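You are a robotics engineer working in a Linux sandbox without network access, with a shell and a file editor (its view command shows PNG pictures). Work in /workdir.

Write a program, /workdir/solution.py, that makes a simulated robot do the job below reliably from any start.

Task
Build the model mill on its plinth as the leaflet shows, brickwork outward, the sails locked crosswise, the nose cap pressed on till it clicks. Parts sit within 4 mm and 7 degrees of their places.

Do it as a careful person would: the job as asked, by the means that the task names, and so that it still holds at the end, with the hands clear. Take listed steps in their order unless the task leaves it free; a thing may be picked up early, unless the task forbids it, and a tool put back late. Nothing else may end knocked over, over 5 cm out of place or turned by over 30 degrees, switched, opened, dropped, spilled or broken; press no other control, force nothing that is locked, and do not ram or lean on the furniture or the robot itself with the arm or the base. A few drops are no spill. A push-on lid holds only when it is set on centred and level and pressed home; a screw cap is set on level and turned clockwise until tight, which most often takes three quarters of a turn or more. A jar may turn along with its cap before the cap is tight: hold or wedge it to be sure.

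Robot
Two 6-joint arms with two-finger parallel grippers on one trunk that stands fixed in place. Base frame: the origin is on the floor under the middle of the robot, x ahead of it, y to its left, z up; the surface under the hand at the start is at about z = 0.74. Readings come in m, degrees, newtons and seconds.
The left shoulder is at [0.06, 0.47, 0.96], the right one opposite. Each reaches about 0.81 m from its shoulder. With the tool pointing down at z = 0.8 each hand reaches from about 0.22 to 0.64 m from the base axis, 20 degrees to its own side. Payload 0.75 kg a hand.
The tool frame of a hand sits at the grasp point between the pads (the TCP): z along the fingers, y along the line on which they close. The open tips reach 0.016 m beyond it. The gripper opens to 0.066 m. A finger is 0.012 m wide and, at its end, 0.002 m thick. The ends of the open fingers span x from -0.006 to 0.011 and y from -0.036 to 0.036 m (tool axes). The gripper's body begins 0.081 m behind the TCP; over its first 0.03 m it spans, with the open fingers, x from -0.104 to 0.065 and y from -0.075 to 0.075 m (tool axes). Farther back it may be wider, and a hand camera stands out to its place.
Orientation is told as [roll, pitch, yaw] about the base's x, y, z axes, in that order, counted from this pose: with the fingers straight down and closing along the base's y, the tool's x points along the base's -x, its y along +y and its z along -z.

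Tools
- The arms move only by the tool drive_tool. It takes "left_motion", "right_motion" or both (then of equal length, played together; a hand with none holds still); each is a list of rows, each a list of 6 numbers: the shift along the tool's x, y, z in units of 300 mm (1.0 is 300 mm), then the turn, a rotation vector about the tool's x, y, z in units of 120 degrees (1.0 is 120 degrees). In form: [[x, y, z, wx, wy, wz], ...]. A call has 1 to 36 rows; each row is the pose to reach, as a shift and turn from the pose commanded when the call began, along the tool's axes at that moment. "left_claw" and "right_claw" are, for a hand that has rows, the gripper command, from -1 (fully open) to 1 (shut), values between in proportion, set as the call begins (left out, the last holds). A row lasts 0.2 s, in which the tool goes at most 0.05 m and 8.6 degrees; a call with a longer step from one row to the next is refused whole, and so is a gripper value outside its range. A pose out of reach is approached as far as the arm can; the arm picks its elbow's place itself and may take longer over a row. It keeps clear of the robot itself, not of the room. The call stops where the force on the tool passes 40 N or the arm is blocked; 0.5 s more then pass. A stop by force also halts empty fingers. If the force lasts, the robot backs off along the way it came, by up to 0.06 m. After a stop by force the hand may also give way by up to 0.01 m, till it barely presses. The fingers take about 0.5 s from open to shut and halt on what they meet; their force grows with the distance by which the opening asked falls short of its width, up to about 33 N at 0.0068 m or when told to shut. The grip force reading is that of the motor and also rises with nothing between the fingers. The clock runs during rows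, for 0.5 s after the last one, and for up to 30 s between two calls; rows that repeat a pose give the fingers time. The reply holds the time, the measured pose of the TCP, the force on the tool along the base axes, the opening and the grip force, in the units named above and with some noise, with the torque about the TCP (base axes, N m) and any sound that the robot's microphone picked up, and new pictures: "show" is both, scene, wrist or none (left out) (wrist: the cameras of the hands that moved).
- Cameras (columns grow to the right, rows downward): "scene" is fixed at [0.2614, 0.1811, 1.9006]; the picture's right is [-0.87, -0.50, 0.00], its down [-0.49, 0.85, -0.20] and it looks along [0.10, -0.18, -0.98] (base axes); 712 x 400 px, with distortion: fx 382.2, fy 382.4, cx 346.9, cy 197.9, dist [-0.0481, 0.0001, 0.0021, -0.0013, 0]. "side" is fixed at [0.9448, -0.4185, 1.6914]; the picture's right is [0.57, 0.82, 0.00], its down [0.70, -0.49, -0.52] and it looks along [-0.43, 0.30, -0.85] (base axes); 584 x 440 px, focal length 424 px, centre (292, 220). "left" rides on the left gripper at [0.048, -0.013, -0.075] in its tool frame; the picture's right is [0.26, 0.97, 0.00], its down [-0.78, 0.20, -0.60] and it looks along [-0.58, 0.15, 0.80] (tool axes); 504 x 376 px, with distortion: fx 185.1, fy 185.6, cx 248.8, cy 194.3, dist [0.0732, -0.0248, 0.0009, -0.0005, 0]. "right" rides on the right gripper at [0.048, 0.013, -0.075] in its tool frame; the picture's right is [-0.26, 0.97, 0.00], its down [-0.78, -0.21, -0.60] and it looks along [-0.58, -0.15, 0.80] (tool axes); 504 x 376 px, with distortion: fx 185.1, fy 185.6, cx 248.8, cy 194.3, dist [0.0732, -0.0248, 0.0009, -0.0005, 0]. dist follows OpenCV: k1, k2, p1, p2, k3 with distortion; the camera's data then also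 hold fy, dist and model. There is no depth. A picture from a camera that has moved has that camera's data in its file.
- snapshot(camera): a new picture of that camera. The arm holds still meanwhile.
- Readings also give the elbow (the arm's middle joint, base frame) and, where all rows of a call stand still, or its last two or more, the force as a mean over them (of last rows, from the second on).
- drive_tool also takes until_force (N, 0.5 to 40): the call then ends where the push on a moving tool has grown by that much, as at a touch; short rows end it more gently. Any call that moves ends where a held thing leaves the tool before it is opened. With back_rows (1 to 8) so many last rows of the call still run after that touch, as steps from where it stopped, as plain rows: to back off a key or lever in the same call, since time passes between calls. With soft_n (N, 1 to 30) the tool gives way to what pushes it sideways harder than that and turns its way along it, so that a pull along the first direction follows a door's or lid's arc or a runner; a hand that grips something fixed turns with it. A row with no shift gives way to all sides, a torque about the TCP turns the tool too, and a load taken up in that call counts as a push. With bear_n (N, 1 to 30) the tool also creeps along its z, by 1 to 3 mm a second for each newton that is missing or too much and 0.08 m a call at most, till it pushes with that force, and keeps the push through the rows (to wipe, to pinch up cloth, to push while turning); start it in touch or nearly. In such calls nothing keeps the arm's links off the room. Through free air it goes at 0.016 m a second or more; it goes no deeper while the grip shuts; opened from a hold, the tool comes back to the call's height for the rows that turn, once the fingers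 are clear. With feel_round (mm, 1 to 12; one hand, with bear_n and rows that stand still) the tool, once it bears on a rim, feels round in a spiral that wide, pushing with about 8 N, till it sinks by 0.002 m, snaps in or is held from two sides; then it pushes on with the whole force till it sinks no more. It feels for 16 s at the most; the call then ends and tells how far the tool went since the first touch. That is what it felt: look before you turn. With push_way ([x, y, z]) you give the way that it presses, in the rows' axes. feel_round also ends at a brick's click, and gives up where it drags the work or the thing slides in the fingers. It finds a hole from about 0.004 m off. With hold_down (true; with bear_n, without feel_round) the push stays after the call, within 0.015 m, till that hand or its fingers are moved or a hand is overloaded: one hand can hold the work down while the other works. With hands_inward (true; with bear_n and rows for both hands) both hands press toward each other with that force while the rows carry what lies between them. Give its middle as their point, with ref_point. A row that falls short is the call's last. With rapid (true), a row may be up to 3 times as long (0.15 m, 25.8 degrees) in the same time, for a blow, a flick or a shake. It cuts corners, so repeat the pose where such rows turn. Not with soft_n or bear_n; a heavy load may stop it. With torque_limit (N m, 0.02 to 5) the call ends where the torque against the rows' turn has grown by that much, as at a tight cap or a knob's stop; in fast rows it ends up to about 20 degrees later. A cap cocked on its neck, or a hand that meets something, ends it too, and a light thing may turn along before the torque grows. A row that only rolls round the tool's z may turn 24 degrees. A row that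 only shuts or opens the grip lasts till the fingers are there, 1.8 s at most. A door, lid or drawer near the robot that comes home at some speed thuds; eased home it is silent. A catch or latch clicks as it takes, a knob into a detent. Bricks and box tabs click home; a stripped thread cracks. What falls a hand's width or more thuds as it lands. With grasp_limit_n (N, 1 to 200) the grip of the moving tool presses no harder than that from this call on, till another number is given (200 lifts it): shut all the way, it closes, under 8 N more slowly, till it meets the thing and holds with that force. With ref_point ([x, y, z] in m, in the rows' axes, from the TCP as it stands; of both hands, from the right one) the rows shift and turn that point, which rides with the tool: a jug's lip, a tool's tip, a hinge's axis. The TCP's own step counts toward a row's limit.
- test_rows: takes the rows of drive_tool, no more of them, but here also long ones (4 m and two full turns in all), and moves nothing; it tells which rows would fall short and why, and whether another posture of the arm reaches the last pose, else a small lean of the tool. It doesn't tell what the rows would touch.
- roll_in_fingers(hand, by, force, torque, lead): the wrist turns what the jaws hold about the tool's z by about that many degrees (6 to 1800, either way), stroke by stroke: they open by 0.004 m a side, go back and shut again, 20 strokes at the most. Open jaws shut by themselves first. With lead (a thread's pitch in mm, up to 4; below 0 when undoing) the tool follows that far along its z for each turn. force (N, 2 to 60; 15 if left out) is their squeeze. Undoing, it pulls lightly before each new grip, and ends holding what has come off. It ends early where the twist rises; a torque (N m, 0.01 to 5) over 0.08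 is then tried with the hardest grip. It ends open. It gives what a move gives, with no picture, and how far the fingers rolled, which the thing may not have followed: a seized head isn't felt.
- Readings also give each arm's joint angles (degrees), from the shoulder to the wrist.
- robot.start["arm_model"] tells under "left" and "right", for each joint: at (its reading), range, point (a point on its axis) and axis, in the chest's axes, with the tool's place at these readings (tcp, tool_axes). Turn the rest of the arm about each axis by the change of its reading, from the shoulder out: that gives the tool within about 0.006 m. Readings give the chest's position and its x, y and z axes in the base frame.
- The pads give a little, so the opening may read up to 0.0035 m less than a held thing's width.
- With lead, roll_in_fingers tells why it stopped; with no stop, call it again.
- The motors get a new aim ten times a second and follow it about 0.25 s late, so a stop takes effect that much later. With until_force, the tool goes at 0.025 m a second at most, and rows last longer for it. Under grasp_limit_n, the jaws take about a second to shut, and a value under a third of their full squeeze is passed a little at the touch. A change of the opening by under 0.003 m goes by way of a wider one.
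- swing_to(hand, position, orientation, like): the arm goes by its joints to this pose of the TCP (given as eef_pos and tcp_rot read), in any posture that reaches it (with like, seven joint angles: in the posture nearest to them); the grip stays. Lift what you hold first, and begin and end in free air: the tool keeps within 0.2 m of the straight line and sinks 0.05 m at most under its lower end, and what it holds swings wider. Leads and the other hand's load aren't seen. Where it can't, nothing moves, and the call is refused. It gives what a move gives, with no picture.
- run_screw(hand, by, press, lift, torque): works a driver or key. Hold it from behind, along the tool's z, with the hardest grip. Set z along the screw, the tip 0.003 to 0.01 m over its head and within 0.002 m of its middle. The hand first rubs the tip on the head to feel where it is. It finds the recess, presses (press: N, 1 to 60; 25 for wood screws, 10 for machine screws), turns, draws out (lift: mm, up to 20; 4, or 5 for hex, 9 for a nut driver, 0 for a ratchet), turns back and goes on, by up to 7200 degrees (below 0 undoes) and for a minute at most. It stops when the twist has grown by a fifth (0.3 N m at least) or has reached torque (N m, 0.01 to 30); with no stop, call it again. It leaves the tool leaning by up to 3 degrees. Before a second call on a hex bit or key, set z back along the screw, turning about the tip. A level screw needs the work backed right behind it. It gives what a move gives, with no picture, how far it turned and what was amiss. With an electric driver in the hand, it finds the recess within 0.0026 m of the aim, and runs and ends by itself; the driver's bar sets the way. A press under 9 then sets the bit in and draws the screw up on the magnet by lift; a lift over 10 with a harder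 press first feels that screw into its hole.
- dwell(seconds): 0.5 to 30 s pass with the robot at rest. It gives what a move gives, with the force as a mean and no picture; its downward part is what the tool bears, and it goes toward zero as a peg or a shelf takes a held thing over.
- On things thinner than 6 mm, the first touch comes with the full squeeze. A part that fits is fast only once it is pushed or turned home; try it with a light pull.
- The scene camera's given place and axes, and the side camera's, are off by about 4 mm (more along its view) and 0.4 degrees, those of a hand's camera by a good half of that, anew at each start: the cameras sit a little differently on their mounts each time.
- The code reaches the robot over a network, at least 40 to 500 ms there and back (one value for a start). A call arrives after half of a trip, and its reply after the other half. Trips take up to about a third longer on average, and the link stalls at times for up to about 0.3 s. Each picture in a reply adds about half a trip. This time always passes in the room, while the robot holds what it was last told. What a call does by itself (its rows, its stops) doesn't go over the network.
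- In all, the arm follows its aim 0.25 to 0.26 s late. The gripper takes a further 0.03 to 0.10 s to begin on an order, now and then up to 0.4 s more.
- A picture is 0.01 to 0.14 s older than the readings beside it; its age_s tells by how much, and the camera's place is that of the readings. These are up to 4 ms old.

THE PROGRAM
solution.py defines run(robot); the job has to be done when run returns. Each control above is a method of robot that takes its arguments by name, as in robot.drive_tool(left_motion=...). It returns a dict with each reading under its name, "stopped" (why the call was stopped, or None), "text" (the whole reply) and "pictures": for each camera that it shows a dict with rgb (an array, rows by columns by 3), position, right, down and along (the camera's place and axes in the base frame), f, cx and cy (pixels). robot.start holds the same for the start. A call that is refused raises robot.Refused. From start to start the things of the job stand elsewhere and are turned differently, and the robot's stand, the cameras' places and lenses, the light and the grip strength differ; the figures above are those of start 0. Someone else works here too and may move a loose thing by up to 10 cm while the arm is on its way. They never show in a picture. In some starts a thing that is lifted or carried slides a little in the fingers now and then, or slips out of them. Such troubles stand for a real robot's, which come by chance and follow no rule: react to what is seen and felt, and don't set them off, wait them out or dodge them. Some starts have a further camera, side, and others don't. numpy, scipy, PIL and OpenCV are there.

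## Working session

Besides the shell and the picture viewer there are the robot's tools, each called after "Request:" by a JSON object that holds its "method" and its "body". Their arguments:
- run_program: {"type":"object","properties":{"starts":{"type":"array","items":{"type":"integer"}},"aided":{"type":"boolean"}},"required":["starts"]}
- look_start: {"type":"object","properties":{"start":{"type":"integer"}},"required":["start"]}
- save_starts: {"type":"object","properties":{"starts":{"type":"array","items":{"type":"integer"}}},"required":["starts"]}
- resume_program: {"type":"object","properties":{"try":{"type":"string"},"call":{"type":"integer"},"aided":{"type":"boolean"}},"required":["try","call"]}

Start 0 reads:
time: 0.0
left_eef_pos: [0.319, 0.153, 1.0637]
left_tcp_rot: [1.0, 0.8, -0.1]
left_wrist_force: [0.1, -0.7, -0.5]
left_torque: [-0.03, -0.03, 0.0]
left_finger_gap: 0.0659
left_finger_force: 0.0
left_joint angles: [50.8, 10.8, 0.0, 75.3, 0.0, 95.2, 50.6]
left_elbow: [0.1345, 0.3776, 1.2406]
right_eef_pos: [0.339, -0.0957, 1.0079]
right_tcp_rot: [-1.1, 0.9, 0.4]
right_wrist_force: [0.1, 0.9, -0.4]
right_torque: [0.02, -0.04, -0.05]
right_finger_gap: 0.066
right_finger_force: 0.0
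right_joint angles: [53.3, 22.8, 0.0, 68.3, 0.1, 90.3, 52.8]
right_elbow: [0.1623, -0.3311, 1.2151]
chest position: [-0.0001, 0.0001, 0.96]
chest axes: [[1.0, 0.0004, 0.0], [-0.0004, 1.0, 0.0], [0.0, 0.0, 1.0]]
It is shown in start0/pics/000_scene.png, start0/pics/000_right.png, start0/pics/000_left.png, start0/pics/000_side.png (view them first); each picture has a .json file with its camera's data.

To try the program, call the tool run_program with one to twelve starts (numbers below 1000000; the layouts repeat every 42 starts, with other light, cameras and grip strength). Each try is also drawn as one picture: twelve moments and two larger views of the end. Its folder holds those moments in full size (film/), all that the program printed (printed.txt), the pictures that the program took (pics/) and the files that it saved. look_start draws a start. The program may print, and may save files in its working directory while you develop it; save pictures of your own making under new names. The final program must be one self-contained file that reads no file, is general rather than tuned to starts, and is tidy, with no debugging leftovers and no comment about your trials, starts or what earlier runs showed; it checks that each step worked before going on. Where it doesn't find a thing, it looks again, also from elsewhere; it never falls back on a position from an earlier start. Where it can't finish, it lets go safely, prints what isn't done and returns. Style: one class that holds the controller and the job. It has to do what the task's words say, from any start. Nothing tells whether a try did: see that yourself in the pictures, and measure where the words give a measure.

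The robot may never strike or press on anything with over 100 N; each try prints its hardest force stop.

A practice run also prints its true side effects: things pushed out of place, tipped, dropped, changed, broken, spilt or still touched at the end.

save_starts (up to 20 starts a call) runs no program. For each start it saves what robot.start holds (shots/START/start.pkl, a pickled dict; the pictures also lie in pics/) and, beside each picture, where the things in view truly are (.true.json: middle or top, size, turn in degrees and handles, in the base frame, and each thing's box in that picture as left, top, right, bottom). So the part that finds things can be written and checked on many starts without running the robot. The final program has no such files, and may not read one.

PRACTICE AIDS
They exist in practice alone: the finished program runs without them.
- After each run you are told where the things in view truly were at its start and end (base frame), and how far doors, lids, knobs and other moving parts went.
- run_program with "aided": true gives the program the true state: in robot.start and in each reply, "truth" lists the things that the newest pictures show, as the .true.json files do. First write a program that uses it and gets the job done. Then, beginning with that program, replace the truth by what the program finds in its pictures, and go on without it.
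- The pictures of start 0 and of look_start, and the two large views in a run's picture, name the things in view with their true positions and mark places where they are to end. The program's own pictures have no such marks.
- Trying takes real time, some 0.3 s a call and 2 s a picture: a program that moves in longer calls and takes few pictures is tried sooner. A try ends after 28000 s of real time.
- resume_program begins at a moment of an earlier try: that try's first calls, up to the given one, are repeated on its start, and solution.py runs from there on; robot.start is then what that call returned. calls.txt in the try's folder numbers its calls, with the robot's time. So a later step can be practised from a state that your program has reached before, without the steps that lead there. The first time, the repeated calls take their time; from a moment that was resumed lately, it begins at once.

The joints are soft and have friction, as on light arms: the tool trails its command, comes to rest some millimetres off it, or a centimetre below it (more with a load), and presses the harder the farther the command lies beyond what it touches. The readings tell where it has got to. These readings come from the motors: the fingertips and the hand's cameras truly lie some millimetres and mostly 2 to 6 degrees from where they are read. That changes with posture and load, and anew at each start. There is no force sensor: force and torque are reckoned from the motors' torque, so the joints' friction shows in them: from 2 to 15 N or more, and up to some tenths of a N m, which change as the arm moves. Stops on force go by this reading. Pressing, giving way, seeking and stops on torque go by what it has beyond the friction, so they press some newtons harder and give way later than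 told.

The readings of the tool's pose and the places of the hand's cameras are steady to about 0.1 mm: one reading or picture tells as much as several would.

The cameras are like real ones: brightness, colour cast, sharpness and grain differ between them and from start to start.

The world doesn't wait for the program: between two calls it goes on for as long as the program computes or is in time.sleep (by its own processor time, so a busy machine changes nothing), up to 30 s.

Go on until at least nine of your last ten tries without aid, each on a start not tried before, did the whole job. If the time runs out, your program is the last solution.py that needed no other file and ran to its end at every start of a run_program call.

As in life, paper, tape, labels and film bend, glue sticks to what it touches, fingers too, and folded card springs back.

```bash
cd /workdir; ls -laR . | head -50; cat start0/pics/*.json; nproc; free -g; python3 -c "import cv2, numpy, scipy; print(cv2.__version__, numpy.__version__, scipy.__version__)"; pip list 2>/dev/null
```

```text
.:
total 16
drwxr-xr-x  4 agent agent 4096 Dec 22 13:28 .
drwxr-xr-x 22 root  root  4096 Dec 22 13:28 ..
drwxr-xr-x  2 agent agent 4096 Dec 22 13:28 pics
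drwxr-xr-x  3 agent agent 4096 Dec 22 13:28 start0

./pics:
total 8
drwxr-xr-x 2 agent agent 4096 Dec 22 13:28 .
drwxr-xr-x 4 agent agent 4096 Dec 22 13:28 ..

./start0:
total 12
drwxr-xr-x 3 agent agent 4096 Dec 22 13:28 .
drwxr-xr-x 4 agent agent 4096 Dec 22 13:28 ..
drwxr-xr-x 2 agent agent 4096 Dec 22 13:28 pics

./start0/pics:
total 1268
drwxr-xr-x 2 agent agent   4096 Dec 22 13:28 .
drwxr-xr-x 3 agent agent   4096 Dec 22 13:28 ..
-rw-r--r-- 1 agent agent    276 Jan  1  1970 000_left.json
-rw-r--r-- 1 agent agent 255263 Jan  1  1970 000_left.png
-rw-r--r-- 1 agent agent    278 Jan  1  1970 000_right.json
-rw-r--r-- 1 agent agent 269909 Jan  1  1970 000_right.png
-rw-r--r-- 1 agent agent    278 Jan  1  1970 000_scene.json
-rw-r--r-- 1 agent agent 385323 Jan  1  1970 000_scene.png
-rw-r--r-- 1 agent agent    197 Jan  1  1970 000_side.json
-rw-r--r-- 1 agent agent 355838 Jan  1  1970 000_side.png
{"position": [0.2727, 0.1391, 1.138], "right": [-0.2526, 0.9673, 0.0219], "down": [0.7841, 0.1915, 0.5903], "along": [0.5668, 0.1662, -0.8069], "f": 185.1, "cx": 248.8, "cy": 194.3, "fy": 185.6, "dist": [0.0732, -0.0248, 0.0009, -0.0005, 0], "model": "radial", "age_s": 0.132}{"position": [0.2923, -0.0838, 1.0834], "right": [0.2499, 0.968, -0.021], "down": [0.7859, -0.1901, 0.5885], "along": [0.5656, -0.1635, -0.8083], "f": 185.1, "cx": 248.8, "cy": 194.3, "fy": 185.6, "dist": [0.0732, -0.0248, 0.0009, -0.0005, 0], "model": "radial", "age_s": 0.103}{"position": [0.2614, 0.1811, 1.9006], "right": [-0.8684, -0.4959, 0.0], "down": [-0.4856, 0.8502, -0.2031], "along": [0.1008, -0.1764, -0.9791], "f": 382.2, "cx": 346.9, "cy": 197.9, "fy": 382.4, "dist": [-0.0481, 0.0001, 0.0021, -0.0013, 0], "model": "radial", "age_s": 0.103}{"position": [0.9448, -0.4185, 1.6914], "right": [0.569,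 0.8223, 0.0], "down": [0.7018, -0.4856, -0.5213], "along": [-0.4287, 0.2966, -0.8534], "f": 423.6, "cx": 292.0, "cy": 220.0, "age_s": 0.122}2
               total        used        free      shared  buff/cache   available
Mem:               3           0           3           0           0           3
Swap:              0           0           0
4.12.0 2.3.5 1.16.1
```

View /workdir/start0/pics/000_scene.png

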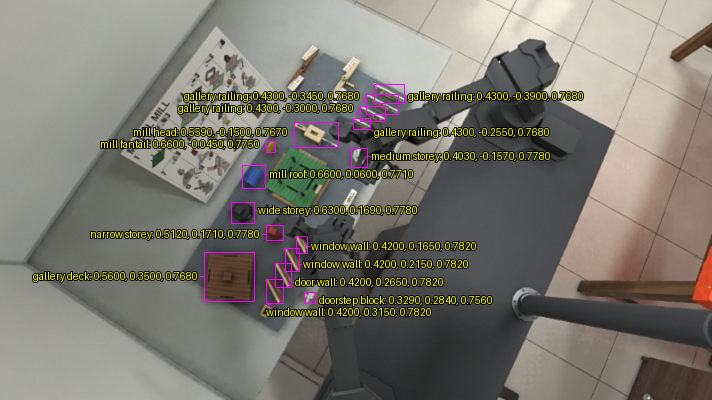

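View /workdir/start0/pics/000_side.png

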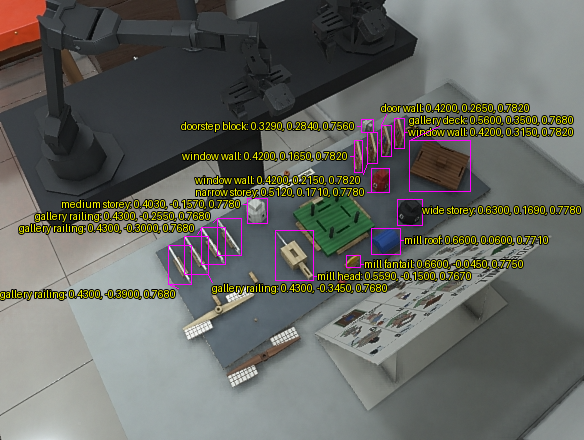

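View /workdir/start0/pics/000_left.png

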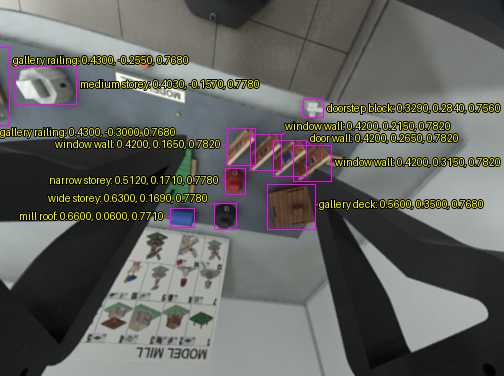

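View /workdir/start0/pics/000_right.png

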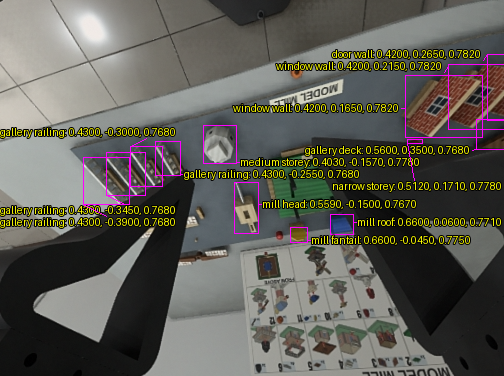

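Request:
{"method": "save_starts", "body": {"starts": [0,1,2,3,4,5,6,7,8,9,10,11,12,13,14,15,16,17,18,19]}}

```text
shots/0: start.pkl, pics/000_scene.true.json, pics/000_right.true.json, pics/000_left.true.json, pics/000_side.true.json
shots/1: start.pkl, pics/000_scene.true.json, pics/000_right.true.json, pics/000_left.true.json, pics/000_side.true.json
shots/2: start.pkl, pics/000_scene.true.json, pics/000_right.true.json, pics/000_left.true.json, pics/000_side.true.json
shots/3: start.pkl, pics/000_scene.true.json, pics/000_right.true.json, pics/000_left.true.json, pics/000_side.true.json
shots/4: start.pkl, pics/000_scene.true.json, pics/000_right.true.json, pics/000_left.true.json, pics/000_side.true.json
shots/5: start.pkl, pics/000_scene.true.json, pics/000_right.true.json, pics/000_left.true.json, pics/000_side.true.json
shots/6: start.pkl, pics/000_scene.true.json, pics/000_right.true.json, pics/000_left.true.json, pics/000_side.true.json
shots/7: start.pkl, pics/000_scene.true.json, pics/000_right.true.json, pics/000_left.true.json, pics/000_side.true.json
shots/8: start.pkl, pics/000_scene.true.json, pics/000_right.true.json, pics/000_left.true.json, pics/000_side.true.json
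shots/9: start.pkl, pics/000_scene.true.json, pics/000_right.true.json, pics/000_left.true.json, pics/000_side.true.json
shots/10: start.pkl, pics/000_scene.true.json, pics/000_right.true.json, pics/000_left.true.json, pics/000_side.true.json
shots/11: start.pkl, pics/000_scene.true.json, pics/000_right.true.json, pics/000_left.true.json, pics/000_side.true.json
shots/12: start.pkl, pics/000_scene.true.json, pics/000_right.true.json, pics/000_left.true.json, pics/000_side.true.json
shots/13: start.pkl, pics/000_scene.true.json, pics/000_right.true.json, pics/000_left.true.json, pics/000_side.true.json
shots/14: start.pkl, pics/000_scene.true.json, pics/000_right.true.json, pics/000_left.true.json, pics/000_side.true.json
shots/15: start.pkl, pics/000_scene.true.json, pics/000_right.true.json, pics/000_left.true.json, pics/000_side.true.json
shots/16: start.pkl, pics/000_scene.true.json, pics/000_right.true.json, pics/000_left.true.json, pics/000_side.true.json
shots/17: start.pkl, pics/000_scene.true.json, pics/000_right.true.json, pics/000_left.true.json, pics/000_side.true.json
shots/18: start.pkl, pics/000_scene.true.json, pics/000_right.true.json, pics/000_left.true.json, pics/000_side.true.json
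shots/19: start.pkl, pics/000_scene.true.json, pics/000_right.true.json, pics/000_left.true.json, pics/000_side.true.json
```

Request:
{"method": "look_start", "body": {"start": 1}}

```text
time: 0.0
left_eef_pos: [0.3052, 0.1798, 1.077]
left_tcp_rot: [0.9, 0.8, -0.2]
left_wrist_force: [-0.5, -0.7, 0.4]
left_torque: [-0.04, 0.02, -0.02]
left_finger_gap: 0.0657
left_finger_force: 0.2
left_joint angles: [49.8, 4.9, 0.0, 80.8, 0.1, 95.5, 49.5]
left_elbow: [0.1164, 0.4069, 1.252]
right_eef_pos: [0.3389, -0.0959, 1.0239]
right_tcp_rot: [-1.0, 0.8, 0.4]
right_wrist_force: [0.6, 0.0, -0.7]
right_torque: [-0.01, 0.02, -0.02]
right_finger_gap: 0.066
right_finger_force: 0.1
right_joint angles: [53.3, 22.9, 0.0, 65.1, 0.1, 93.3, 52.9]
right_elbow: [0.1632, -0.3296, 1.2142]
chest position: [0.0, -0.0, 0.96]
chest axes: [[1.0, 0.0, 0.0], [0.0, 1.0, 0.0], [0.0, 0.0, 1.0]]
pictures: runs/002_start1/pics/000_scene.png, runs/002_start1/pics/000_right.png, runs/002_start1/pics/000_left.png, runs/002_start1/pics/000_side.png
```

```bash
cd /workdir; ls shots/*/pics | head -40; cat shots/0/pics/000_scene.true.json; echo; python3 -c "
import pickle
d=pickle.load(open('shots/0/start.pkl','rb'))
for k,v in d.items():
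    if k!='pictures': print(k,v)
for k,v in d['pictures'].items(): print(k,{a:(b if a!='rgb' else b.shape) for a,b in v.items()})
"; for i in $(seq 0 19); do ls shots/$i/pics | wc -l; done
```

```text
shots/0/pics:
000_left.json
000_left.png
000_left.true.json
000_right.json
000_right.png
000_right.true.json
000_scene.json
000_scene.png
000_scene.true.json
000_side.json
000_side.png
000_side.true.json

shots/1/pics:
000_left.json
000_left.png
000_left.true.json
000_right.json
000_right.png
000_right.true.json
000_scene.json
000_scene.png
000_scene.true.json
000_side.json
000_side.png
000_side.true.json

shots/10/pics:
000_left.json
000_left.png
000_left.true.json
000_right.json
000_right.png
000_right.true.json
000_scene.json
000_scene.png
000_scene.true.json
000_side.json
000_side.png
{"time_s": 0.0, "things": [{"name": "door wall", "centre": [0.42, 0.265, 0.782], "size": [0.071, 0.006, 0.061], "yaw": -30.0, "tilt": 0, "foot_top_z": [0.752, 0.813], "box": [275, 263, 291, 287]}, {"name": "window wall", "centre": [0.42, 0.165, 0.782], "size": [0.071, 0.006, 0.061], "yaw": -30.0, "tilt": 0, "foot_top_z": [0.752, 0.813], "box": [296, 236, 307, 253]}, {"name": "window wall", "centre": [0.42, 0.215, 0.782], "size": [0.071, 0.006, 0.061], "yaw": -30.0, "tilt": 0, "foot_top_z": [0.752, 0.813], "box": [285, 248, 299, 271]}, {"name": "window wall", "centre": [0.42, 0.315, 0.782], "size": [0.071, 0.006, 0.061], "yaw": -30.0, "tilt": 0, "foot_top_z": [0.752, 0.813], "box": [266, 279, 283, 303]}, {"name": "doorstep block", "centre": [0.329, 0.284, 0.756], "size": [0.032, 0.028, 0.025], "yaw": -169.0, "tilt": 90, "foot_top_z": [0.74, 0.772], "box": [304, 292, 315, 303]}, {"name": "gallery deck", "centre": [0.56, 0.35, 0.768], "size": [0.132, 0.132, 0.034], "yaw": 28.0, "tilt": 0, "foot_top_z":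 [0.751, 0.785], "box": [204, 252, 254, 301]}, {"name": "gallery railing", "centre": [0.43, -0.255, 0.768], "size": [0.108, 0.004, 0.032], "yaw": 0.0, "tilt": 0, "foot_top_z": [0.752, 0.784], "box": [353, 118, 370, 129]}, {"name": "gallery railing", "centre": [0.43, -0.3, 0.768], "size": [0.108, 0.004, 0.032], "yaw": 0.0, "tilt": 0, "foot_top_z": [0.752, 0.784], "box": [360, 106, 385, 121]}, {"name": "gallery railing", "centre": [0.43, -0.345, 0.768], "size": [0.108, 0.004, 0.032], "yaw": 0.0, "tilt": 0, "foot_top_z": [0.752, 0.784], "box": [366, 94, 398, 114]}, {"name": "gallery railing", "centre": [0.43, -0.39, 0.768], "size": [0.108, 0.004, 0.032], "yaw": 0.0, "tilt": 0, "foot_top_z": [0.752, 0.784], "box": [374, 84, 404, 103]}, {"name": "wide storey", "centre": [0.63, 0.169, 0.778], "size": [0.058, 0.058, 0.055], "yaw": 89.0, "tilt": 0, "foot_top_z": [0.751, 0.806], "box": [231, 202, 254, 223]}, {"name": "medium storey", "centre": [0.403, -0.157, 0.778], "size": [0.052, 0.052, 0.055], "yaw": 16.0, "tilt": 0, "foot_top_z": [0.751, 0.806], "box": [351, 148, 367, 167]}, {"name": "narrow storey", "centre": [0.512, 0.171, 0.778], "size": [0.046, 0.046, 0.055], "yaw": 10.0, "tilt": 0, "foot_top_z": [0.751, 0.806], "box": [266, 225, 283, 240]}, {"name": "mill head", "centre": [0.559, -0.15, 0.767], "size": [0.04, 0.032, 0.153], "yaw": -90.0, "tilt": 90, "foot_top_z": [0.751, 0.783], "box": [294, 122, 338, 147]}, {"name": "mill roof", "centre": [0.66, 0.06, 0.771], "size": [0.046, 0.054, 0.039], "yaw": 0.0, "tilt": 0, "foot_top_z": [0.752, 0.791], "box": [242, 165, 265, 188]}, {"name": "mill fantail", "centre": [0.66, -0.045, 0.775], "size": [0.037, 0.004, 0.047], "yaw": -90.0, "tilt": 0, "foot_top_z": [0.752, 0.799], "box": [266, 141, 275, 152]}]}
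stopped None
text time: 0.0
left_eef_pos: [0.319, 0.153, 1.0637]
left_tcp_rot: [1.0, 0.8, -0.1]
left_wrist_force: [0.1, -0.7, -0.5]
left_torque: [-0.03, -0.03, 0.0]
left_finger_gap: 0.0659
left_finger_force: 0.0
left_joint angles: [50.8, 10.8, 0.0, 75.3, 0.0, 95.2, 50.6]
left_elbow: [0.1345, 0.3776, 1.2406]
right_eef_pos: [0.339, -0.0957, 1.0079]
right_tcp_rot: [-1.1, 0.9, 0.4]
right_wrist_force: [0.1, 0.9, -0.4]
right_torque: [0.02, -0.04, -0.05]
right_finger_gap: 0.066
right_finger_force: 0.0
right_joint angles: [53.3, 22.8, 0.0, 68.3, 0.1, 90.3, 52.8]
right_elbow: [0.1623, -0.3311, 1.2151]
chest position: [-0.0001, 0.0001, 0.96]
chest axes: [[1.0, 0.0004, 0.0], [-0.0004, 1.0, 0.0], [0.0, 0.0, 1.0]]
time 0.0
left_eef_pos [0.319, 0.153, 1.0637]
left_tcp_rot [1.0, 0.8, -0.1]
left_wrist_force [0.1, -0.7, -0.5]
left_torque [-0.03, -0.03, 0.0]
left_finger_gap 0.0659
left_finger_force 0.0
left_joint angles [50.8, 10.8, 0.0, 75.3, 0.0, 95.2, 50.6]
left_elbow [0.1345, 0.3776, 1.2406]
right_eef_pos [0.339, -0.0957, 1.0079]
right_tcp_rot [-1.1, 0.9, 0.4]
right_wrist_force [0.1, 0.9, -0.4]
right_torque [0.02, -0.04, -0.05]
right_finger_gap 0.066
right_finger_force 0.0
right_joint angles [53.3, 22.8, 0.0, 68.3, 0.1, 90.3, 52.8]
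right_elbow [0.1623, -0.3311, 1.2151]
chest position [-0.0001, 0.0001, 0.96]
chest axes [[1.0, 0.0004, 0.0], [-0.0004, 1.0, 0.0], [0.0, 0.0, 1.0]]
arm_model {'left': {'at': [50.76, 10.82, 0.0, 75.33, -0.02, 95.15, 50.56], 'range': [[-175.0, 175.0], [-104.0, 70.0], [0.0, 0.0], [2.0, 178.0], [-175.0, 175.0], [-105.0, 126.0], [-175.0, 175.0]], 'point': [[0.06, 0.47, -0.048], [0.06, 0.47, 0.0], [0.06, 0.47, 0.0], [0.1326, 0.3811, 0.2835], [0.2588, 0.2265, 0.2969], [0.322, 0.1492, 0.3036], [0.3205, 0.1511, 0.1989]], 'axis': [[0.0, 0.0, -1.0], [0.7745, 0.6325, 0.0], [0.0, 0.0, 0.0], [0.7745, 0.6325, 0.0], [-0.6311, 0.7728, -0.0671], [0.7745, 0.6325, 0.0003], [0.0141, -0.0179, 0.9997]], 'slides': [False, False, False, False, False, False, False], 'tcp': [0.3192, 0.1528, 0.1039], 'tool_axes': [[-0.9999, 0.0027, 0.0134], [0.0029, 0.9998, 0.0178], [-0.0133, 0.0179, -0.9998]]}, 'right': {'at': [53.26, 22.84, 0.0, 68.25, 0.09, 90.31, 52.84], 'range': [[-175.0, 175.0], [-104.0, 70.0], [0.0, 0.0], [2.0, 178.0], [-175.0, 175.0], [-105.0, 126.0], [-175.0, 175.0]], 'point': [[0.06, -0.47, -0.0481], [0.06, -0.47, 0.0], [0.06, -0.47, 0.0], [0.1625, -0.3327, 0.2534], [0.2821, -0.1725, 0.2495], [0.3419, -0.0923, 0.2476], [0.3403, -0.0943, 0.1429]], 'axis': [[0.0, 0.0, 1.0], [-0.8013, 0.5982, 0.0], [0.0, 0.0, 0.0], [-0.8013, 0.5982, 0.0], [0.5981, 0.8012, -0.0191], [-0.8013, 0.5982, 0.0015], [-0.0159, -0.0187, -0.9997]], 'slides': [False, False, False, False, False, False, False], 'tcp': [0.3388, -0.0961, 0.0479], 'tool_axes': [[-0.9999, -0.0064, 0.0152], [-0.0066, 0.9998, -0.0186], [-0.0151, -0.0187, -0.9997]]}}
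scene {'position': array([0.2614, 0.1811, 1.9006]), 'right': array([-0.8684, -0.4959,  0.    ]), 'down': array([-0.4856,  0.8502, -0.2031]), 'along': array([ 0.1008, -0.1764, -0.9791]), 'f': 382.2, 'cx': 346.9, 'cy': 197.9, 'fy': 382.4, 'dist': array([-0.0481,  0.0001,  0.0021, -0.0013,  0.    ]), 'model': 'radial', 'age_s': 0.103, 'rgb': (400, 712, 3)}
right {'position': array([ 0.2923, -0.0838,  1.0834]), 'right': array([ 0.2499,  0.968 , -0.021 ]), 'down': array([ 0.7859, -0.1901,  0.5885]), 'along': array([ 0.5656, -0.1635, -0.8083]), 'f': 185.1, 'cx': 248.8, 'cy': 194.3, 'fy': 185.6, 'dist': array([ 0.0732, -0.0248,  0.0009, -0.0005,  0.    ]), 'model': 'radial', 'age_s': 0.103, 'rgb': (376, 504, 3)}
left {'position': array([0.2727, 0.1391, 1.138 ]), 'right': array([-0.2526,  0.9673,  0.0219]), 'down': array([0.7841, 0.1915, 0.5903]), 'along': array([ 0.5668,  0.1662, -0.8069]), 'f': 185.1, 'cx': 248.8, 'cy': 194.3, 'fy': 185.6, 'dist': array([ 0.0732, -0.0248,  0.0009, -0.0005,  0.    ]), 'model': 'radial', 'age_s': 0.132, 'rgb': (376, 504, 3)}
side {'position': array([ 0.9448, -0.4185,  1.6914]), 'right': array([0.569 , 0.8223, 0.    ]), 'down': array([ 0.7018, -0.4856, -0.5213]), 'along': array([-0.4287,  0.2966, -0.8534]), 'f': 423.6, 'cx': 292.0, 'cy': 220.0, 'age_s': 0.122, 'rgb': (440, 584, 3)}
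12
12
12
12
12
12
12
12
12
12
12
12
12
12
12
12
12
12
12
12
```

View /workdir/runs/002_start1/pics/000_scene.png

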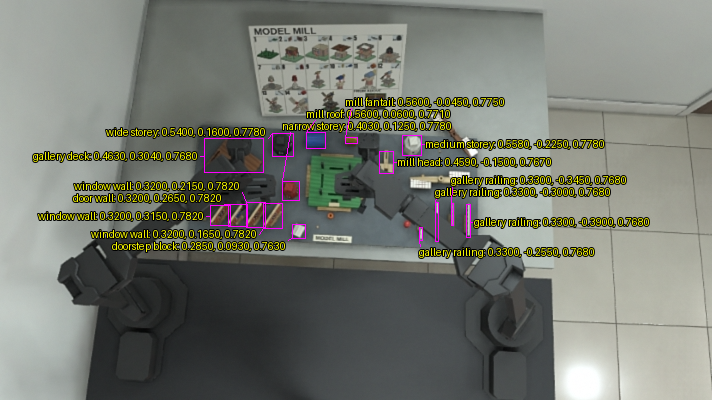

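```bash
cd /workdir; mkdir -p tmp; cat > tmp/lst.py <<'E'
import json,glob,sys
for s in map(int,sys.argv[1:]):
    T={}
    for f in glob.glob(f'shots/{s}/pics/*.true.json'):
        d=json.load(open(f))
        for k in d:
            if k not in('time_s','things'): print(k,d[k])
        for t in d['things']:
            t.pop('box',None)
            T[json.dumps(t)]=t
    print('START',s)
    for t in sorted(T.values(),key=lambda t:t['name']): print('  ',*t.values())
E
python3 tmp/lst.py 0 1 2 3 4 5
python3 -c "
import json,glob
N={}
for f in glob.glob('shots/*/pics/*.true.json'):
    for t in json.load(open(f))['things']: N.setdefault(t['name'],set()).add((tuple(t.get('size',[])),tuple(t.keys())))
for k,v in N.items(): print(k,v)
"
python3 -c "
import cv2,numpy as np
ims=[cv2.imread(f'shots/{i}/pics/000_scene.png') for i in range(20)]
print([i.shape for i in ims])
ims=[cv2.resize(i,(712,400)) for i in ims]
cv2.imwrite('tmp/a.png',np.vstack([np.hstack(ims[i*2:i*2+2]) for i in range(3)]))
cv2.imwrite('tmp/b.png',np.vstack([np.hstack(ims[6+i*2:6+i*2+2]) for i in range(3)]))
"
```

```text
START 0
   door wall [0.42, 0.265, 0.782] [0.071, 0.006, 0.061] -30.0 0 [0.752, 0.813]
   doorstep block [0.329, 0.284, 0.756] [0.032, 0.028, 0.025] -169.0 90 [0.74, 0.772]
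   gallery deck [0.56, 0.35, 0.768] [0.132, 0.132, 0.034] 28.0 0 [0.751, 0.785]
   gallery railing [0.43, -0.255, 0.768] [0.108, 0.004, 0.032] 0.0 0 [0.752, 0.784]
   gallery railing [0.43, -0.3, 0.768] [0.108, 0.004, 0.032] 0.0 0 [0.752, 0.784]
   gallery railing [0.43, -0.345, 0.768] [0.108, 0.004, 0.032] 0.0 0 [0.752, 0.784]
   gallery railing [0.43, -0.39, 0.768] [0.108, 0.004, 0.032] 0.0 0 [0.752, 0.784]
   medium storey [0.403, -0.157, 0.778] [0.052, 0.052, 0.055] 16.0 0 [0.751, 0.806]
   mill fantail [0.66, -0.045, 0.775] [0.037, 0.004, 0.047] -90.0 0 [0.752, 0.799]
   mill head [0.559, -0.15, 0.767] [0.04, 0.032, 0.153] -90.0 90 [0.751, 0.783]
   mill roof [0.66, 0.06, 0.771] [0.046, 0.054, 0.039] 0.0 0 [0.752, 0.791]
   narrow storey [0.512, 0.171, 0.778] [0.046, 0.046, 0.055] 10.0 0 [0.751, 0.806]
   wide storey [0.63, 0.169, 0.778] [0.058, 0.058, 0.055] 89.0 0 [0.751, 0.806]
   window wall [0.42, 0.165, 0.782] [0.071, 0.006, 0.061] -30.0 0 [0.752, 0.813]
   window wall [0.42, 0.215, 0.782] [0.071, 0.006, 0.061] -30.0 0 [0.752, 0.813]
   window wall [0.42, 0.315, 0.782] [0.071, 0.006, 0.061] -30.0 0 [0.752, 0.813]
START 1
   door wall [0.32, 0.265, 0.782] [0.071, 0.006, 0.061] -30.0 0 [0.752, 0.813]
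   doorstep block [0.285, 0.093, 0.763] [0.032, 0.028, 0.025] 158.0 0 [0.751, 0.776]
   gallery deck [0.463, 0.304, 0.768] [0.132, 0.132, 0.034] 58.0 0 [0.751, 0.785]
   gallery railing [0.33, -0.255, 0.768] [0.108, 0.004, 0.032] 0.0 0 [0.752, 0.784]
   gallery railing [0.33, -0.3, 0.768] [0.108, 0.004, 0.032] 0.0 0 [0.752, 0.784]
   gallery railing [0.33, -0.345, 0.768] [0.108, 0.004, 0.032] 0.0 0 [0.752, 0.784]
   gallery railing [0.33, -0.39, 0.768] [0.108, 0.004, 0.032] 0.0 0 [0.752, 0.784]
   medium storey [0.558, -0.225, 0.778] [0.052, 0.052, 0.055] 11.0 0 [0.751, 0.806]
   mill fantail [0.56, -0.045, 0.775] [0.037, 0.004, 0.047] -90.0 0 [0.752, 0.799]
   mill head [0.459, -0.15, 0.767] [0.04, 0.032, 0.153] -90.0 90 [0.751, 0.783]
   mill roof [0.56, 0.06, 0.771] [0.046, 0.054, 0.039] 0.0 0 [0.752, 0.791]
   narrow storey [0.403, 0.125, 0.778] [0.046, 0.046, 0.055] 82.0 0 [0.751, 0.806]
   wide storey [0.54, 0.16, 0.778] [0.058, 0.058, 0.055] -90.0 0 [0.751, 0.806]
   window wall [0.32, 0.165, 0.782] [0.071, 0.006, 0.061] -30.0 0 [0.752, 0.813]
   window wall [0.32, 0.215, 0.782] [0.071, 0.006, 0.061] -30.0 0 [0.752, 0.813]
   window wall [0.32, 0.315, 0.782] [0.071, 0.006, 0.061] -30.0 0 [0.752, 0.813]
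START 2
   door wall [0.42, 0.265, 0.782] [0.071, 0.006, 0.061] -30.0 0 [0.752, 0.813]
   doorstep block [0.475, 0.406, 0.763] [0.032, 0.028, 0.025] -58.0 0 [0.751, 0.776]
   gallery deck [0.665, 0.343, 0.768] [0.132, 0.132, 0.034] -165.0 0 [0.751, 0.785]
   gallery railing [0.43, -0.255, 0.768] [0.108, 0.004, 0.032] 0.0 0 [0.752, 0.784]
   gallery railing [0.43, -0.3, 0.768] [0.108, 0.004, 0.032] 0.0 0 [0.752, 0.784]
   gallery railing [0.43, -0.345, 0.768] [0.108, 0.004, 0.032] 0.0 0 [0.752, 0.784]
   gallery railing [0.43, -0.39, 0.768] [0.108, 0.004, 0.032] 0.0 0 [0.752, 0.784]
   medium storey [0.403, -0.452, 0.773] [0.052, 0.052, 0.055] 55.0 13 [0.738, 0.808]
   mill fantail [0.66, -0.045, 0.775] [0.037, 0.004, 0.047] -90.0 0 [0.752, 0.799]
   mill head [0.559, -0.15, 0.767] [0.04, 0.032, 0.153] -90.0 90 [0.751, 0.783]
   mill roof [0.397, 0.1, 0.77] [0.046, 0.054, 0.039] 85.0 0 [0.751, 0.79]
   narrow storey [0.491, 0.336, 0.778] [0.046, 0.046, 0.055] -95.0 0 [0.751, 0.806]
   wide storey [0.577, 0.119, 0.778] [0.058, 0.058, 0.055] -176.0 0 [0.751, 0.806]
   window wall [0.42, 0.165, 0.782] [0.071, 0.006, 0.061] -30.0 0 [0.752, 0.813]
   window wall [0.42, 0.215, 0.782] [0.071, 0.006, 0.061] -30.0 0 [0.752, 0.813]
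   window wall [0.42, 0.315, 0.782] [0.071, 0.006, 0.061] -30.0 0 [0.752, 0.813]
START 3
   door wall [0.37, 0.315, 0.782] [0.071, 0.006, 0.061] -30.0 0 [0.752, 0.813]
   doorstep block [0.445, 0.328, 0.763] [0.032, 0.028, 0.025] 10.0 0 [0.751, 0.776]
   gallery deck [0.396, 0.524, 0.758] [0.132, 0.132, 0.034] 8.0 2 [0.739, 0.778]
   gallery railing [0.38, -0.205, 0.768] [0.108, 0.004, 0.032] 0.0 0 [0.752, 0.784]
   gallery railing [0.38, -0.25, 0.768] [0.108, 0.004, 0.032] 0.0 0 [0.752, 0.784]
   gallery railing [0.38, -0.295, 0.768] [0.108, 0.004, 0.032] 0.0 0 [0.752, 0.784]
   gallery railing [0.38, -0.34, 0.768] [0.108, 0.004, 0.032] 0.0 0 [0.752, 0.784]
   medium storey [0.35, -0.096, 0.778] [0.052, 0.052, 0.055] 61.0 0 [0.751, 0.806]
   mill fantail [0.61, 0.005, 0.775] [0.037, 0.004, 0.047] -90.0 0 [0.752, 0.799]
   mill head [0.509, -0.1, 0.767] [0.04, 0.032, 0.153] -90.0 90 [0.751, 0.783]
   mill roof [0.347, 0.067, 0.77] [0.046, 0.054, 0.039] 19.0 0 [0.751, 0.79]
   narrow storey [0.472, 0.237, 0.778] [0.046, 0.046, 0.055] -70.0 0 [0.751, 0.806]
   wide storey [0.669, 0.323, 0.774] [0.058, 0.058, 0.055] -72.0 13 [0.739, 0.809]
   window wall [0.37, 0.215, 0.782] [0.071, 0.006, 0.061] -30.0 0 [0.752, 0.813]
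   window wall [0.37, 0.265, 0.782] [0.071, 0.006, 0.061] -30.0 0 [0.752, 0.813]
   window wall [0.37, 0.365, 0.782] [0.071, 0.006, 0.061] -30.0 0 [0.752, 0.813]
START 4
   door wall [0.37, 0.365, 0.782] [0.071, 0.006, 0.061] -30.0 0 [0.752, 0.813]
   doorstep block [0.394, 0.574, 0.752] [0.032, 0.028, 0.025] -90.0 0 [0.74, 0.765]
   gallery deck [0.568, 0.471, 0.768] [0.132, 0.132, 0.034] -165.0 0 [0.751, 0.785]
   gallery railing [0.38, -0.155, 0.768] [0.108, 0.004, 0.032] 0.0 0 [0.752, 0.784]
   gallery railing [0.38, -0.2, 0.768] [0.108, 0.004, 0.032] 0.0 0 [0.752, 0.784]
   gallery railing [0.38, -0.245, 0.768] [0.108, 0.004, 0.032] 0.0 0 [0.752, 0.784]
   gallery railing [0.38, -0.29, 0.768] [0.108, 0.004, 0.032] 0.0 0 [0.752, 0.784]
   medium storey [0.357, -0.088, 0.778] [0.052, 0.052, 0.055] -176.0 0 [0.751, 0.806]
   mill fantail [0.61, 0.055, 0.775] [0.037, 0.004, 0.047] -90.0 0 [0.752, 0.799]
   mill head [0.509, -0.05, 0.767] [0.04, 0.032, 0.153] -90.0 90 [0.751, 0.783]
   mill roof [0.61, 0.16, 0.771] [0.046, 0.054, 0.039] 0.0 0 [0.752, 0.791]
   narrow storey [0.456, 0.26, 0.778] [0.046, 0.046, 0.055] 116.0 0 [0.751, 0.806]
   wide storey [0.59, 0.26, 0.778] [0.058, 0.058, 0.055] -90.0 0 [0.751, 0.806]
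   window wall [0.37, 0.265, 0.782] [0.071, 0.006, 0.061] -30.0 0 [0.752, 0.813]
   window wall [0.37, 0.315, 0.782] [0.071, 0.006, 0.061] -30.0 0 [0.752, 0.813]
   window wall [0.37, 0.415, 0.782] [0.071, 0.006, 0.061] -30.0 0 [0.752, 0.813]
START 5
   door wall [0.32, 0.265, 0.782] [0.071, 0.006, 0.061] -30.0 0 [0.752, 0.813]
   doorstep block [0.377, 0.442, 0.752] [0.032, 0.028, 0.025] -31.0 0 [0.74, 0.765]
   gallery deck [0.542, 0.376, 0.768] [0.132, 0.132, 0.034] -48.0 0 [0.751, 0.785]
   gallery railing [0.33, -0.255, 0.768] [0.108, 0.004, 0.032] 0.0 0 [0.752, 0.784]
   gallery railing [0.33, -0.3, 0.768] [0.108, 0.004, 0.032] 0.0 0 [0.752, 0.784]
   gallery railing [0.33, -0.345, 0.768] [0.108, 0.004, 0.032] 0.0 0 [0.752, 0.784]
   gallery railing [0.33, -0.39, 0.768] [0.108, 0.004, 0.032] 0.0 0 [0.752, 0.784]
   medium storey [0.281, -0.454, 0.773] [0.052, 0.052, 0.055] 117.0 12 [0.739, 0.807]
   mill fantail [0.56, -0.045, 0.775] [0.037, 0.004, 0.047] -90.0 0 [0.752, 0.799]
   mill head [0.459, -0.15, 0.767] [0.04, 0.032, 0.153] -90.0 90 [0.751, 0.783]
   mill roof [0.56, 0.06, 0.771] [0.046, 0.054, 0.039] 0.0 0 [0.752, 0.791]
   narrow storey [0.408, 0.18, 0.778] [0.046, 0.046, 0.055] -157.0 0 [0.751, 0.806]
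   wide storey [0.552, 0.172, 0.778] [0.058, 0.058, 0.055] -132.0 0 [0.751, 0.806]
   window wall [0.32, 0.165, 0.782] [0.071, 0.006, 0.061] -30.0 0 [0.752, 0.813]
   window wall [0.32, 0.215, 0.782] [0.071, 0.006, 0.061] -30.0 0 [0.752, 0.813]
   window wall [0.32, 0.315, 0.782] [0.071, 0.006, 0.061] -30.0 0 [0.752, 0.813]
door wall {((0.071, 0.006, 0.061), ('name', 'centre', 'size', 'yaw', 'tilt', 'foot_top_z')), ((0.071, 0.006, 0.061), ('name', 'centre', 'size', 'yaw', 'tilt', 'foot_top_z', 'box'))}
window wall {((0.071, 0.006, 0.061), ('name', 'centre', 'size', 'yaw', 'tilt', 'foot_top_z')), ((0.071, 0.006, 0.061), ('name', 'centre', 'size', 'yaw', 'tilt', 'foot_top_z', 'box'))}
doorstep block {((0.032, 0.028, 0.025), ('name', 'centre', 'size', 'yaw', 'tilt', 'foot_top_z')), ((0.032, 0.028, 0.025), ('name', 'centre', 'size', 'yaw', 'tilt', 'foot_top_z', 'box'))}
gallery deck {((0.132, 0.132, 0.034), ('name', 'centre', 'size', 'yaw', 'tilt', 'foot_top_z', 'box')), ((0.132, 0.132, 0.034), ('name', 'centre', 'size', 'yaw', 'tilt', 'foot_top_z'))}
gallery railing {((0.108, 0.004, 0.032), ('name', 'centre', 'size', 'yaw', 'tilt', 'foot_top_z')), ((0.108, 0.004, 0.032), ('name', 'centre', 'size', 'yaw', 'tilt', 'foot_top_z', 'box'))}
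wide storey {((0.058, 0.058, 0.055), ('name', 'centre', 'size', 'yaw', 'tilt', 'foot_top_z')), ((0.058, 0.058, 0.055), ('name', 'centre', 'size', 'yaw', 'tilt', 'foot_top_z', 'box'))}
medium storey {((0.052, 0.052, 0.055), ('name', 'centre', 'size', 'yaw', 'tilt', 'foot_top_z')), ((0.052, 0.052, 0.055), ('name', 'centre', 'size', 'yaw', 'tilt', 'foot_top_z', 'box'))}
narrow storey {((0.046, 0.046, 0.055), ('name', 'centre', 'size', 'yaw', 'tilt', 'foot_top_z', 'box')), ((0.046, 0.046, 0.055), ('name', 'centre', 'size', 'yaw', 'tilt', 'foot_top_z'))}
mill head {((0.04, 0.032, 0.153), ('name', 'centre', 'size', 'yaw', 'tilt', 'foot_top_z')), ((0.04, 0.032, 0.153), ('name', 'centre', 'size', 'yaw', 'tilt', 'foot_top_z', 'box'))}
mill roof {((0.046, 0.054, 0.039), ('name', 'centre', 'size', 'yaw', 'tilt', 'foot_top_z')), ((0.046, 0.054, 0.039), ('name', 'centre', 'size', 'yaw', 'tilt', 'foot_top_z', 'box'))}
mill fantail {((0.037, 0.004, 0.047), ('name', 'centre', 'size', 'yaw', 'tilt', 'foot_top_z')), ((0.037, 0.004, 0.047), ('name', 'centre', 'size', 'yaw', 'tilt', 'foot_top_z', 'box'))}
[(400, 712, 3), (400, 712, 3), (400, 712, 3), (400, 712, 3), (400, 712, 3), (400, 712, 3), (400, 712, 3), (400, 712, 3), (400, 712, 3), (400, 712, 3), (400, 712, 3), (400, 712, 3), (400, 712, 3), (400, 712, 3), (400, 712, 3), (400, 712, 3), (400, 712, 3), (400, 712, 3), (400, 712, 3), (400, 712, 3)]
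```

View /workdir/tmp/a.png

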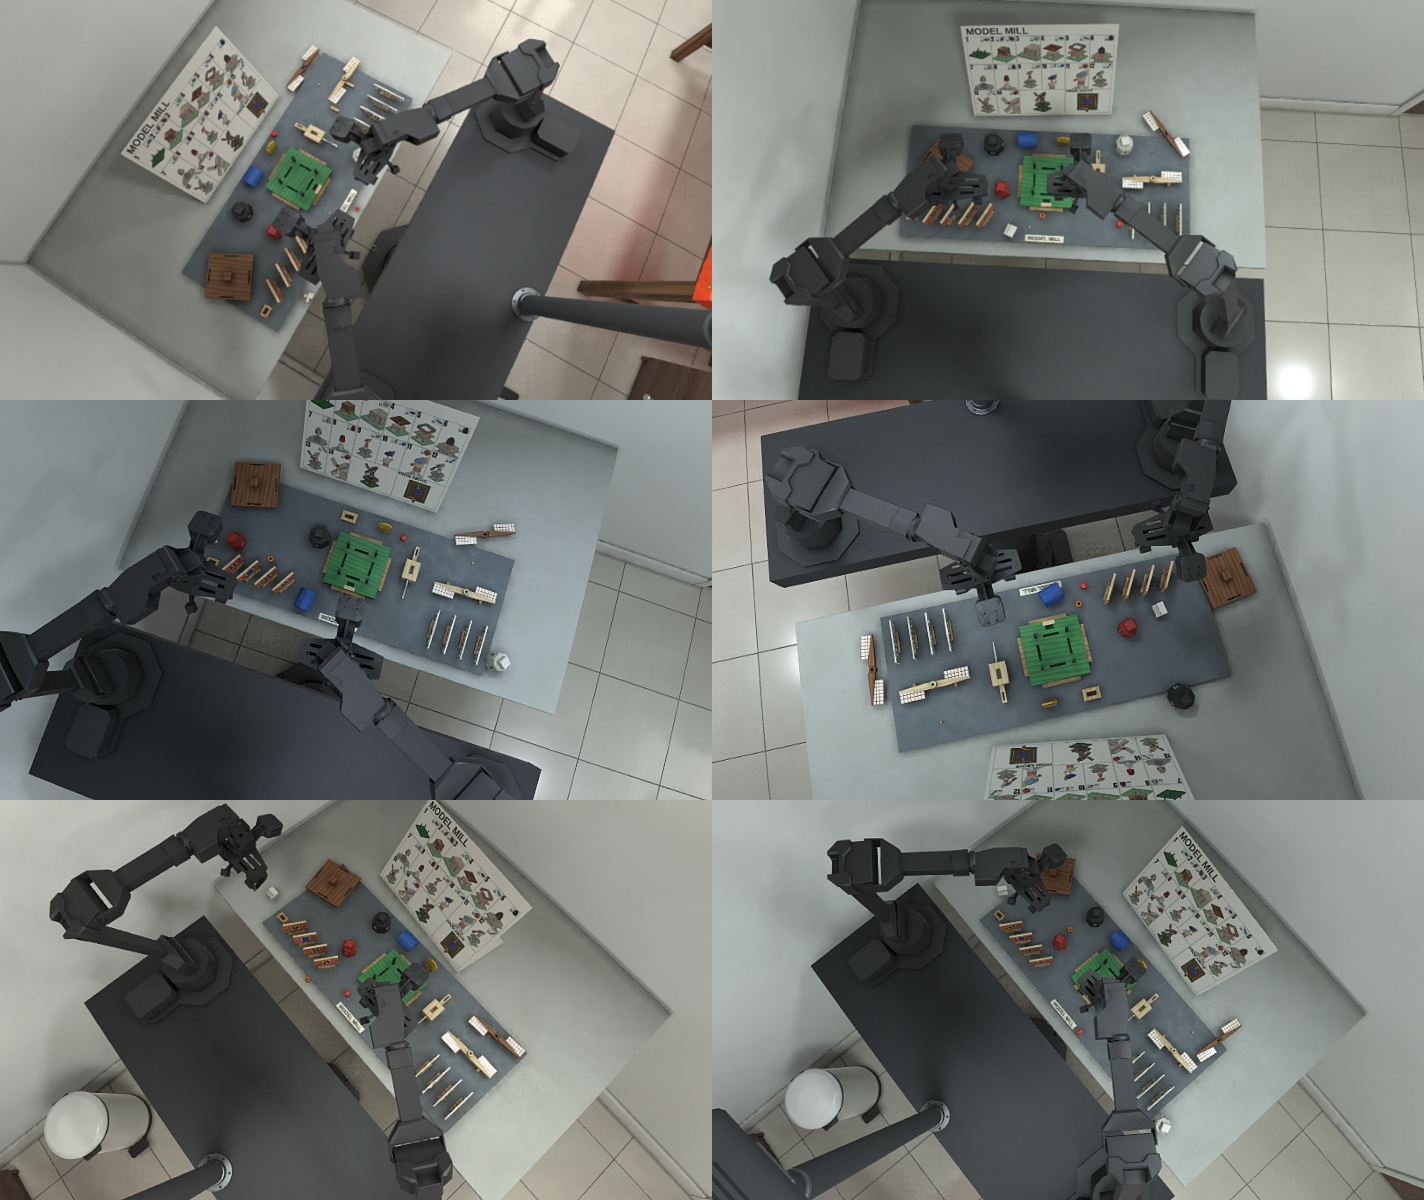

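Request:
{"method": "save_starts", "body": {"starts": [20,21,22,23,24,25,26,27,28,29,30,31,32,33,34,35,36,37,38,39]}}

```text
shots/20: start.pkl, pics/000_scene.true.json, pics/000_right.true.json, pics/000_left.true.json, pics/000_side.true.json
shots/21: start.pkl, pics/000_scene.true.json, pics/000_right.true.json, pics/000_left.true.json, pics/000_side.true.json
shots/22: start.pkl, pics/000_scene.true.json, pics/000_right.true.json, pics/000_left.true.json, pics/000_side.true.json
shots/23: start.pkl, pics/000_scene.true.json, pics/000_right.true.json, pics/000_left.true.json, pics/000_side.true.json
shots/24: start.pkl, pics/000_scene.true.json, pics/000_right.true.json, pics/000_left.true.json, pics/000_side.true.json
shots/25: start.pkl, pics/000_scene.true.json, pics/000_right.true.json, pics/000_left.true.json, pics/000_side.true.json
shots/26: start.pkl, pics/000_scene.true.json, pics/000_right.true.json, pics/000_left.true.json, pics/000_side.true.json
shots/27: start.pkl, pics/000_scene.true.json, pics/000_right.true.json, pics/000_left.true.json, pics/000_side.true.json
shots/28: start.pkl, pics/000_scene.true.json, pics/000_right.true.json, pics/000_left.true.json, pics/000_side.true.json
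shots/29: start.pkl, pics/000_scene.true.json, pics/000_right.true.json, pics/000_left.true.json, pics/000_side.true.json
shots/30: start.pkl, pics/000_scene.true.json, pics/000_right.true.json, pics/000_left.true.json, pics/000_side.true.json
shots/31: start.pkl, pics/000_scene.true.json, pics/000_right.true.json, pics/000_left.true.json, pics/000_side.true.json
shots/32: start.pkl, pics/000_scene.true.json, pics/000_right.true.json, pics/000_left.true.json, pics/000_side.true.json
shots/33: start.pkl, pics/000_scene.true.json, pics/000_right.true.json, pics/000_left.true.json, pics/000_side.true.json
shots/34: start.pkl, pics/000_scene.true.json, pics/000_right.true.json, pics/000_left.true.json, pics/000_side.true.json
shots/35: start.pkl, pics/000_scene.true.json, pics/000_right.true.json, pics/000_left.true.json, pics/000_side.true.json
shots/36: start.pkl, pics/000_scene.true.json, pics/000_right.true.json, pics/000_left.true.json, pics/000_side.true.json
shots/37: start.pkl, pics/000_scene.true.json, pics/000_right.true.json, pics/000_left.true.json, pics/000_side.true.json
shots/38: start.pkl, pics/000_scene.true.json, pics/000_right.true.json, pics/000_left.true.json, pics/000_side.true.json
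shots/39: start.pkl, pics/000_scene.true.json, pics/000_right.true.json, pics/000_left.true.json, pics/000_side.true.json
```

Request:
{"method": "save_starts", "body": {"starts": [40,41,42,43]}}

```text
shots/40: start.pkl, pics/000_scene.true.json, pics/000_right.true.json, pics/000_left.true.json, pics/000_side.true.json
shots/41: start.pkl, pics/000_scene.true.json, pics/000_right.true.json, pics/000_left.true.json, pics/000_side.true.json
shots/42: start.pkl, pics/000_scene.true.json, pics/000_right.true.json, pics/000_left.true.json, pics/000_side.true.json
shots/43: start.pkl, pics/000_scene.true.json, pics/000_right.true.json, pics/000_left.true.json, pics/000_side.true.json
```

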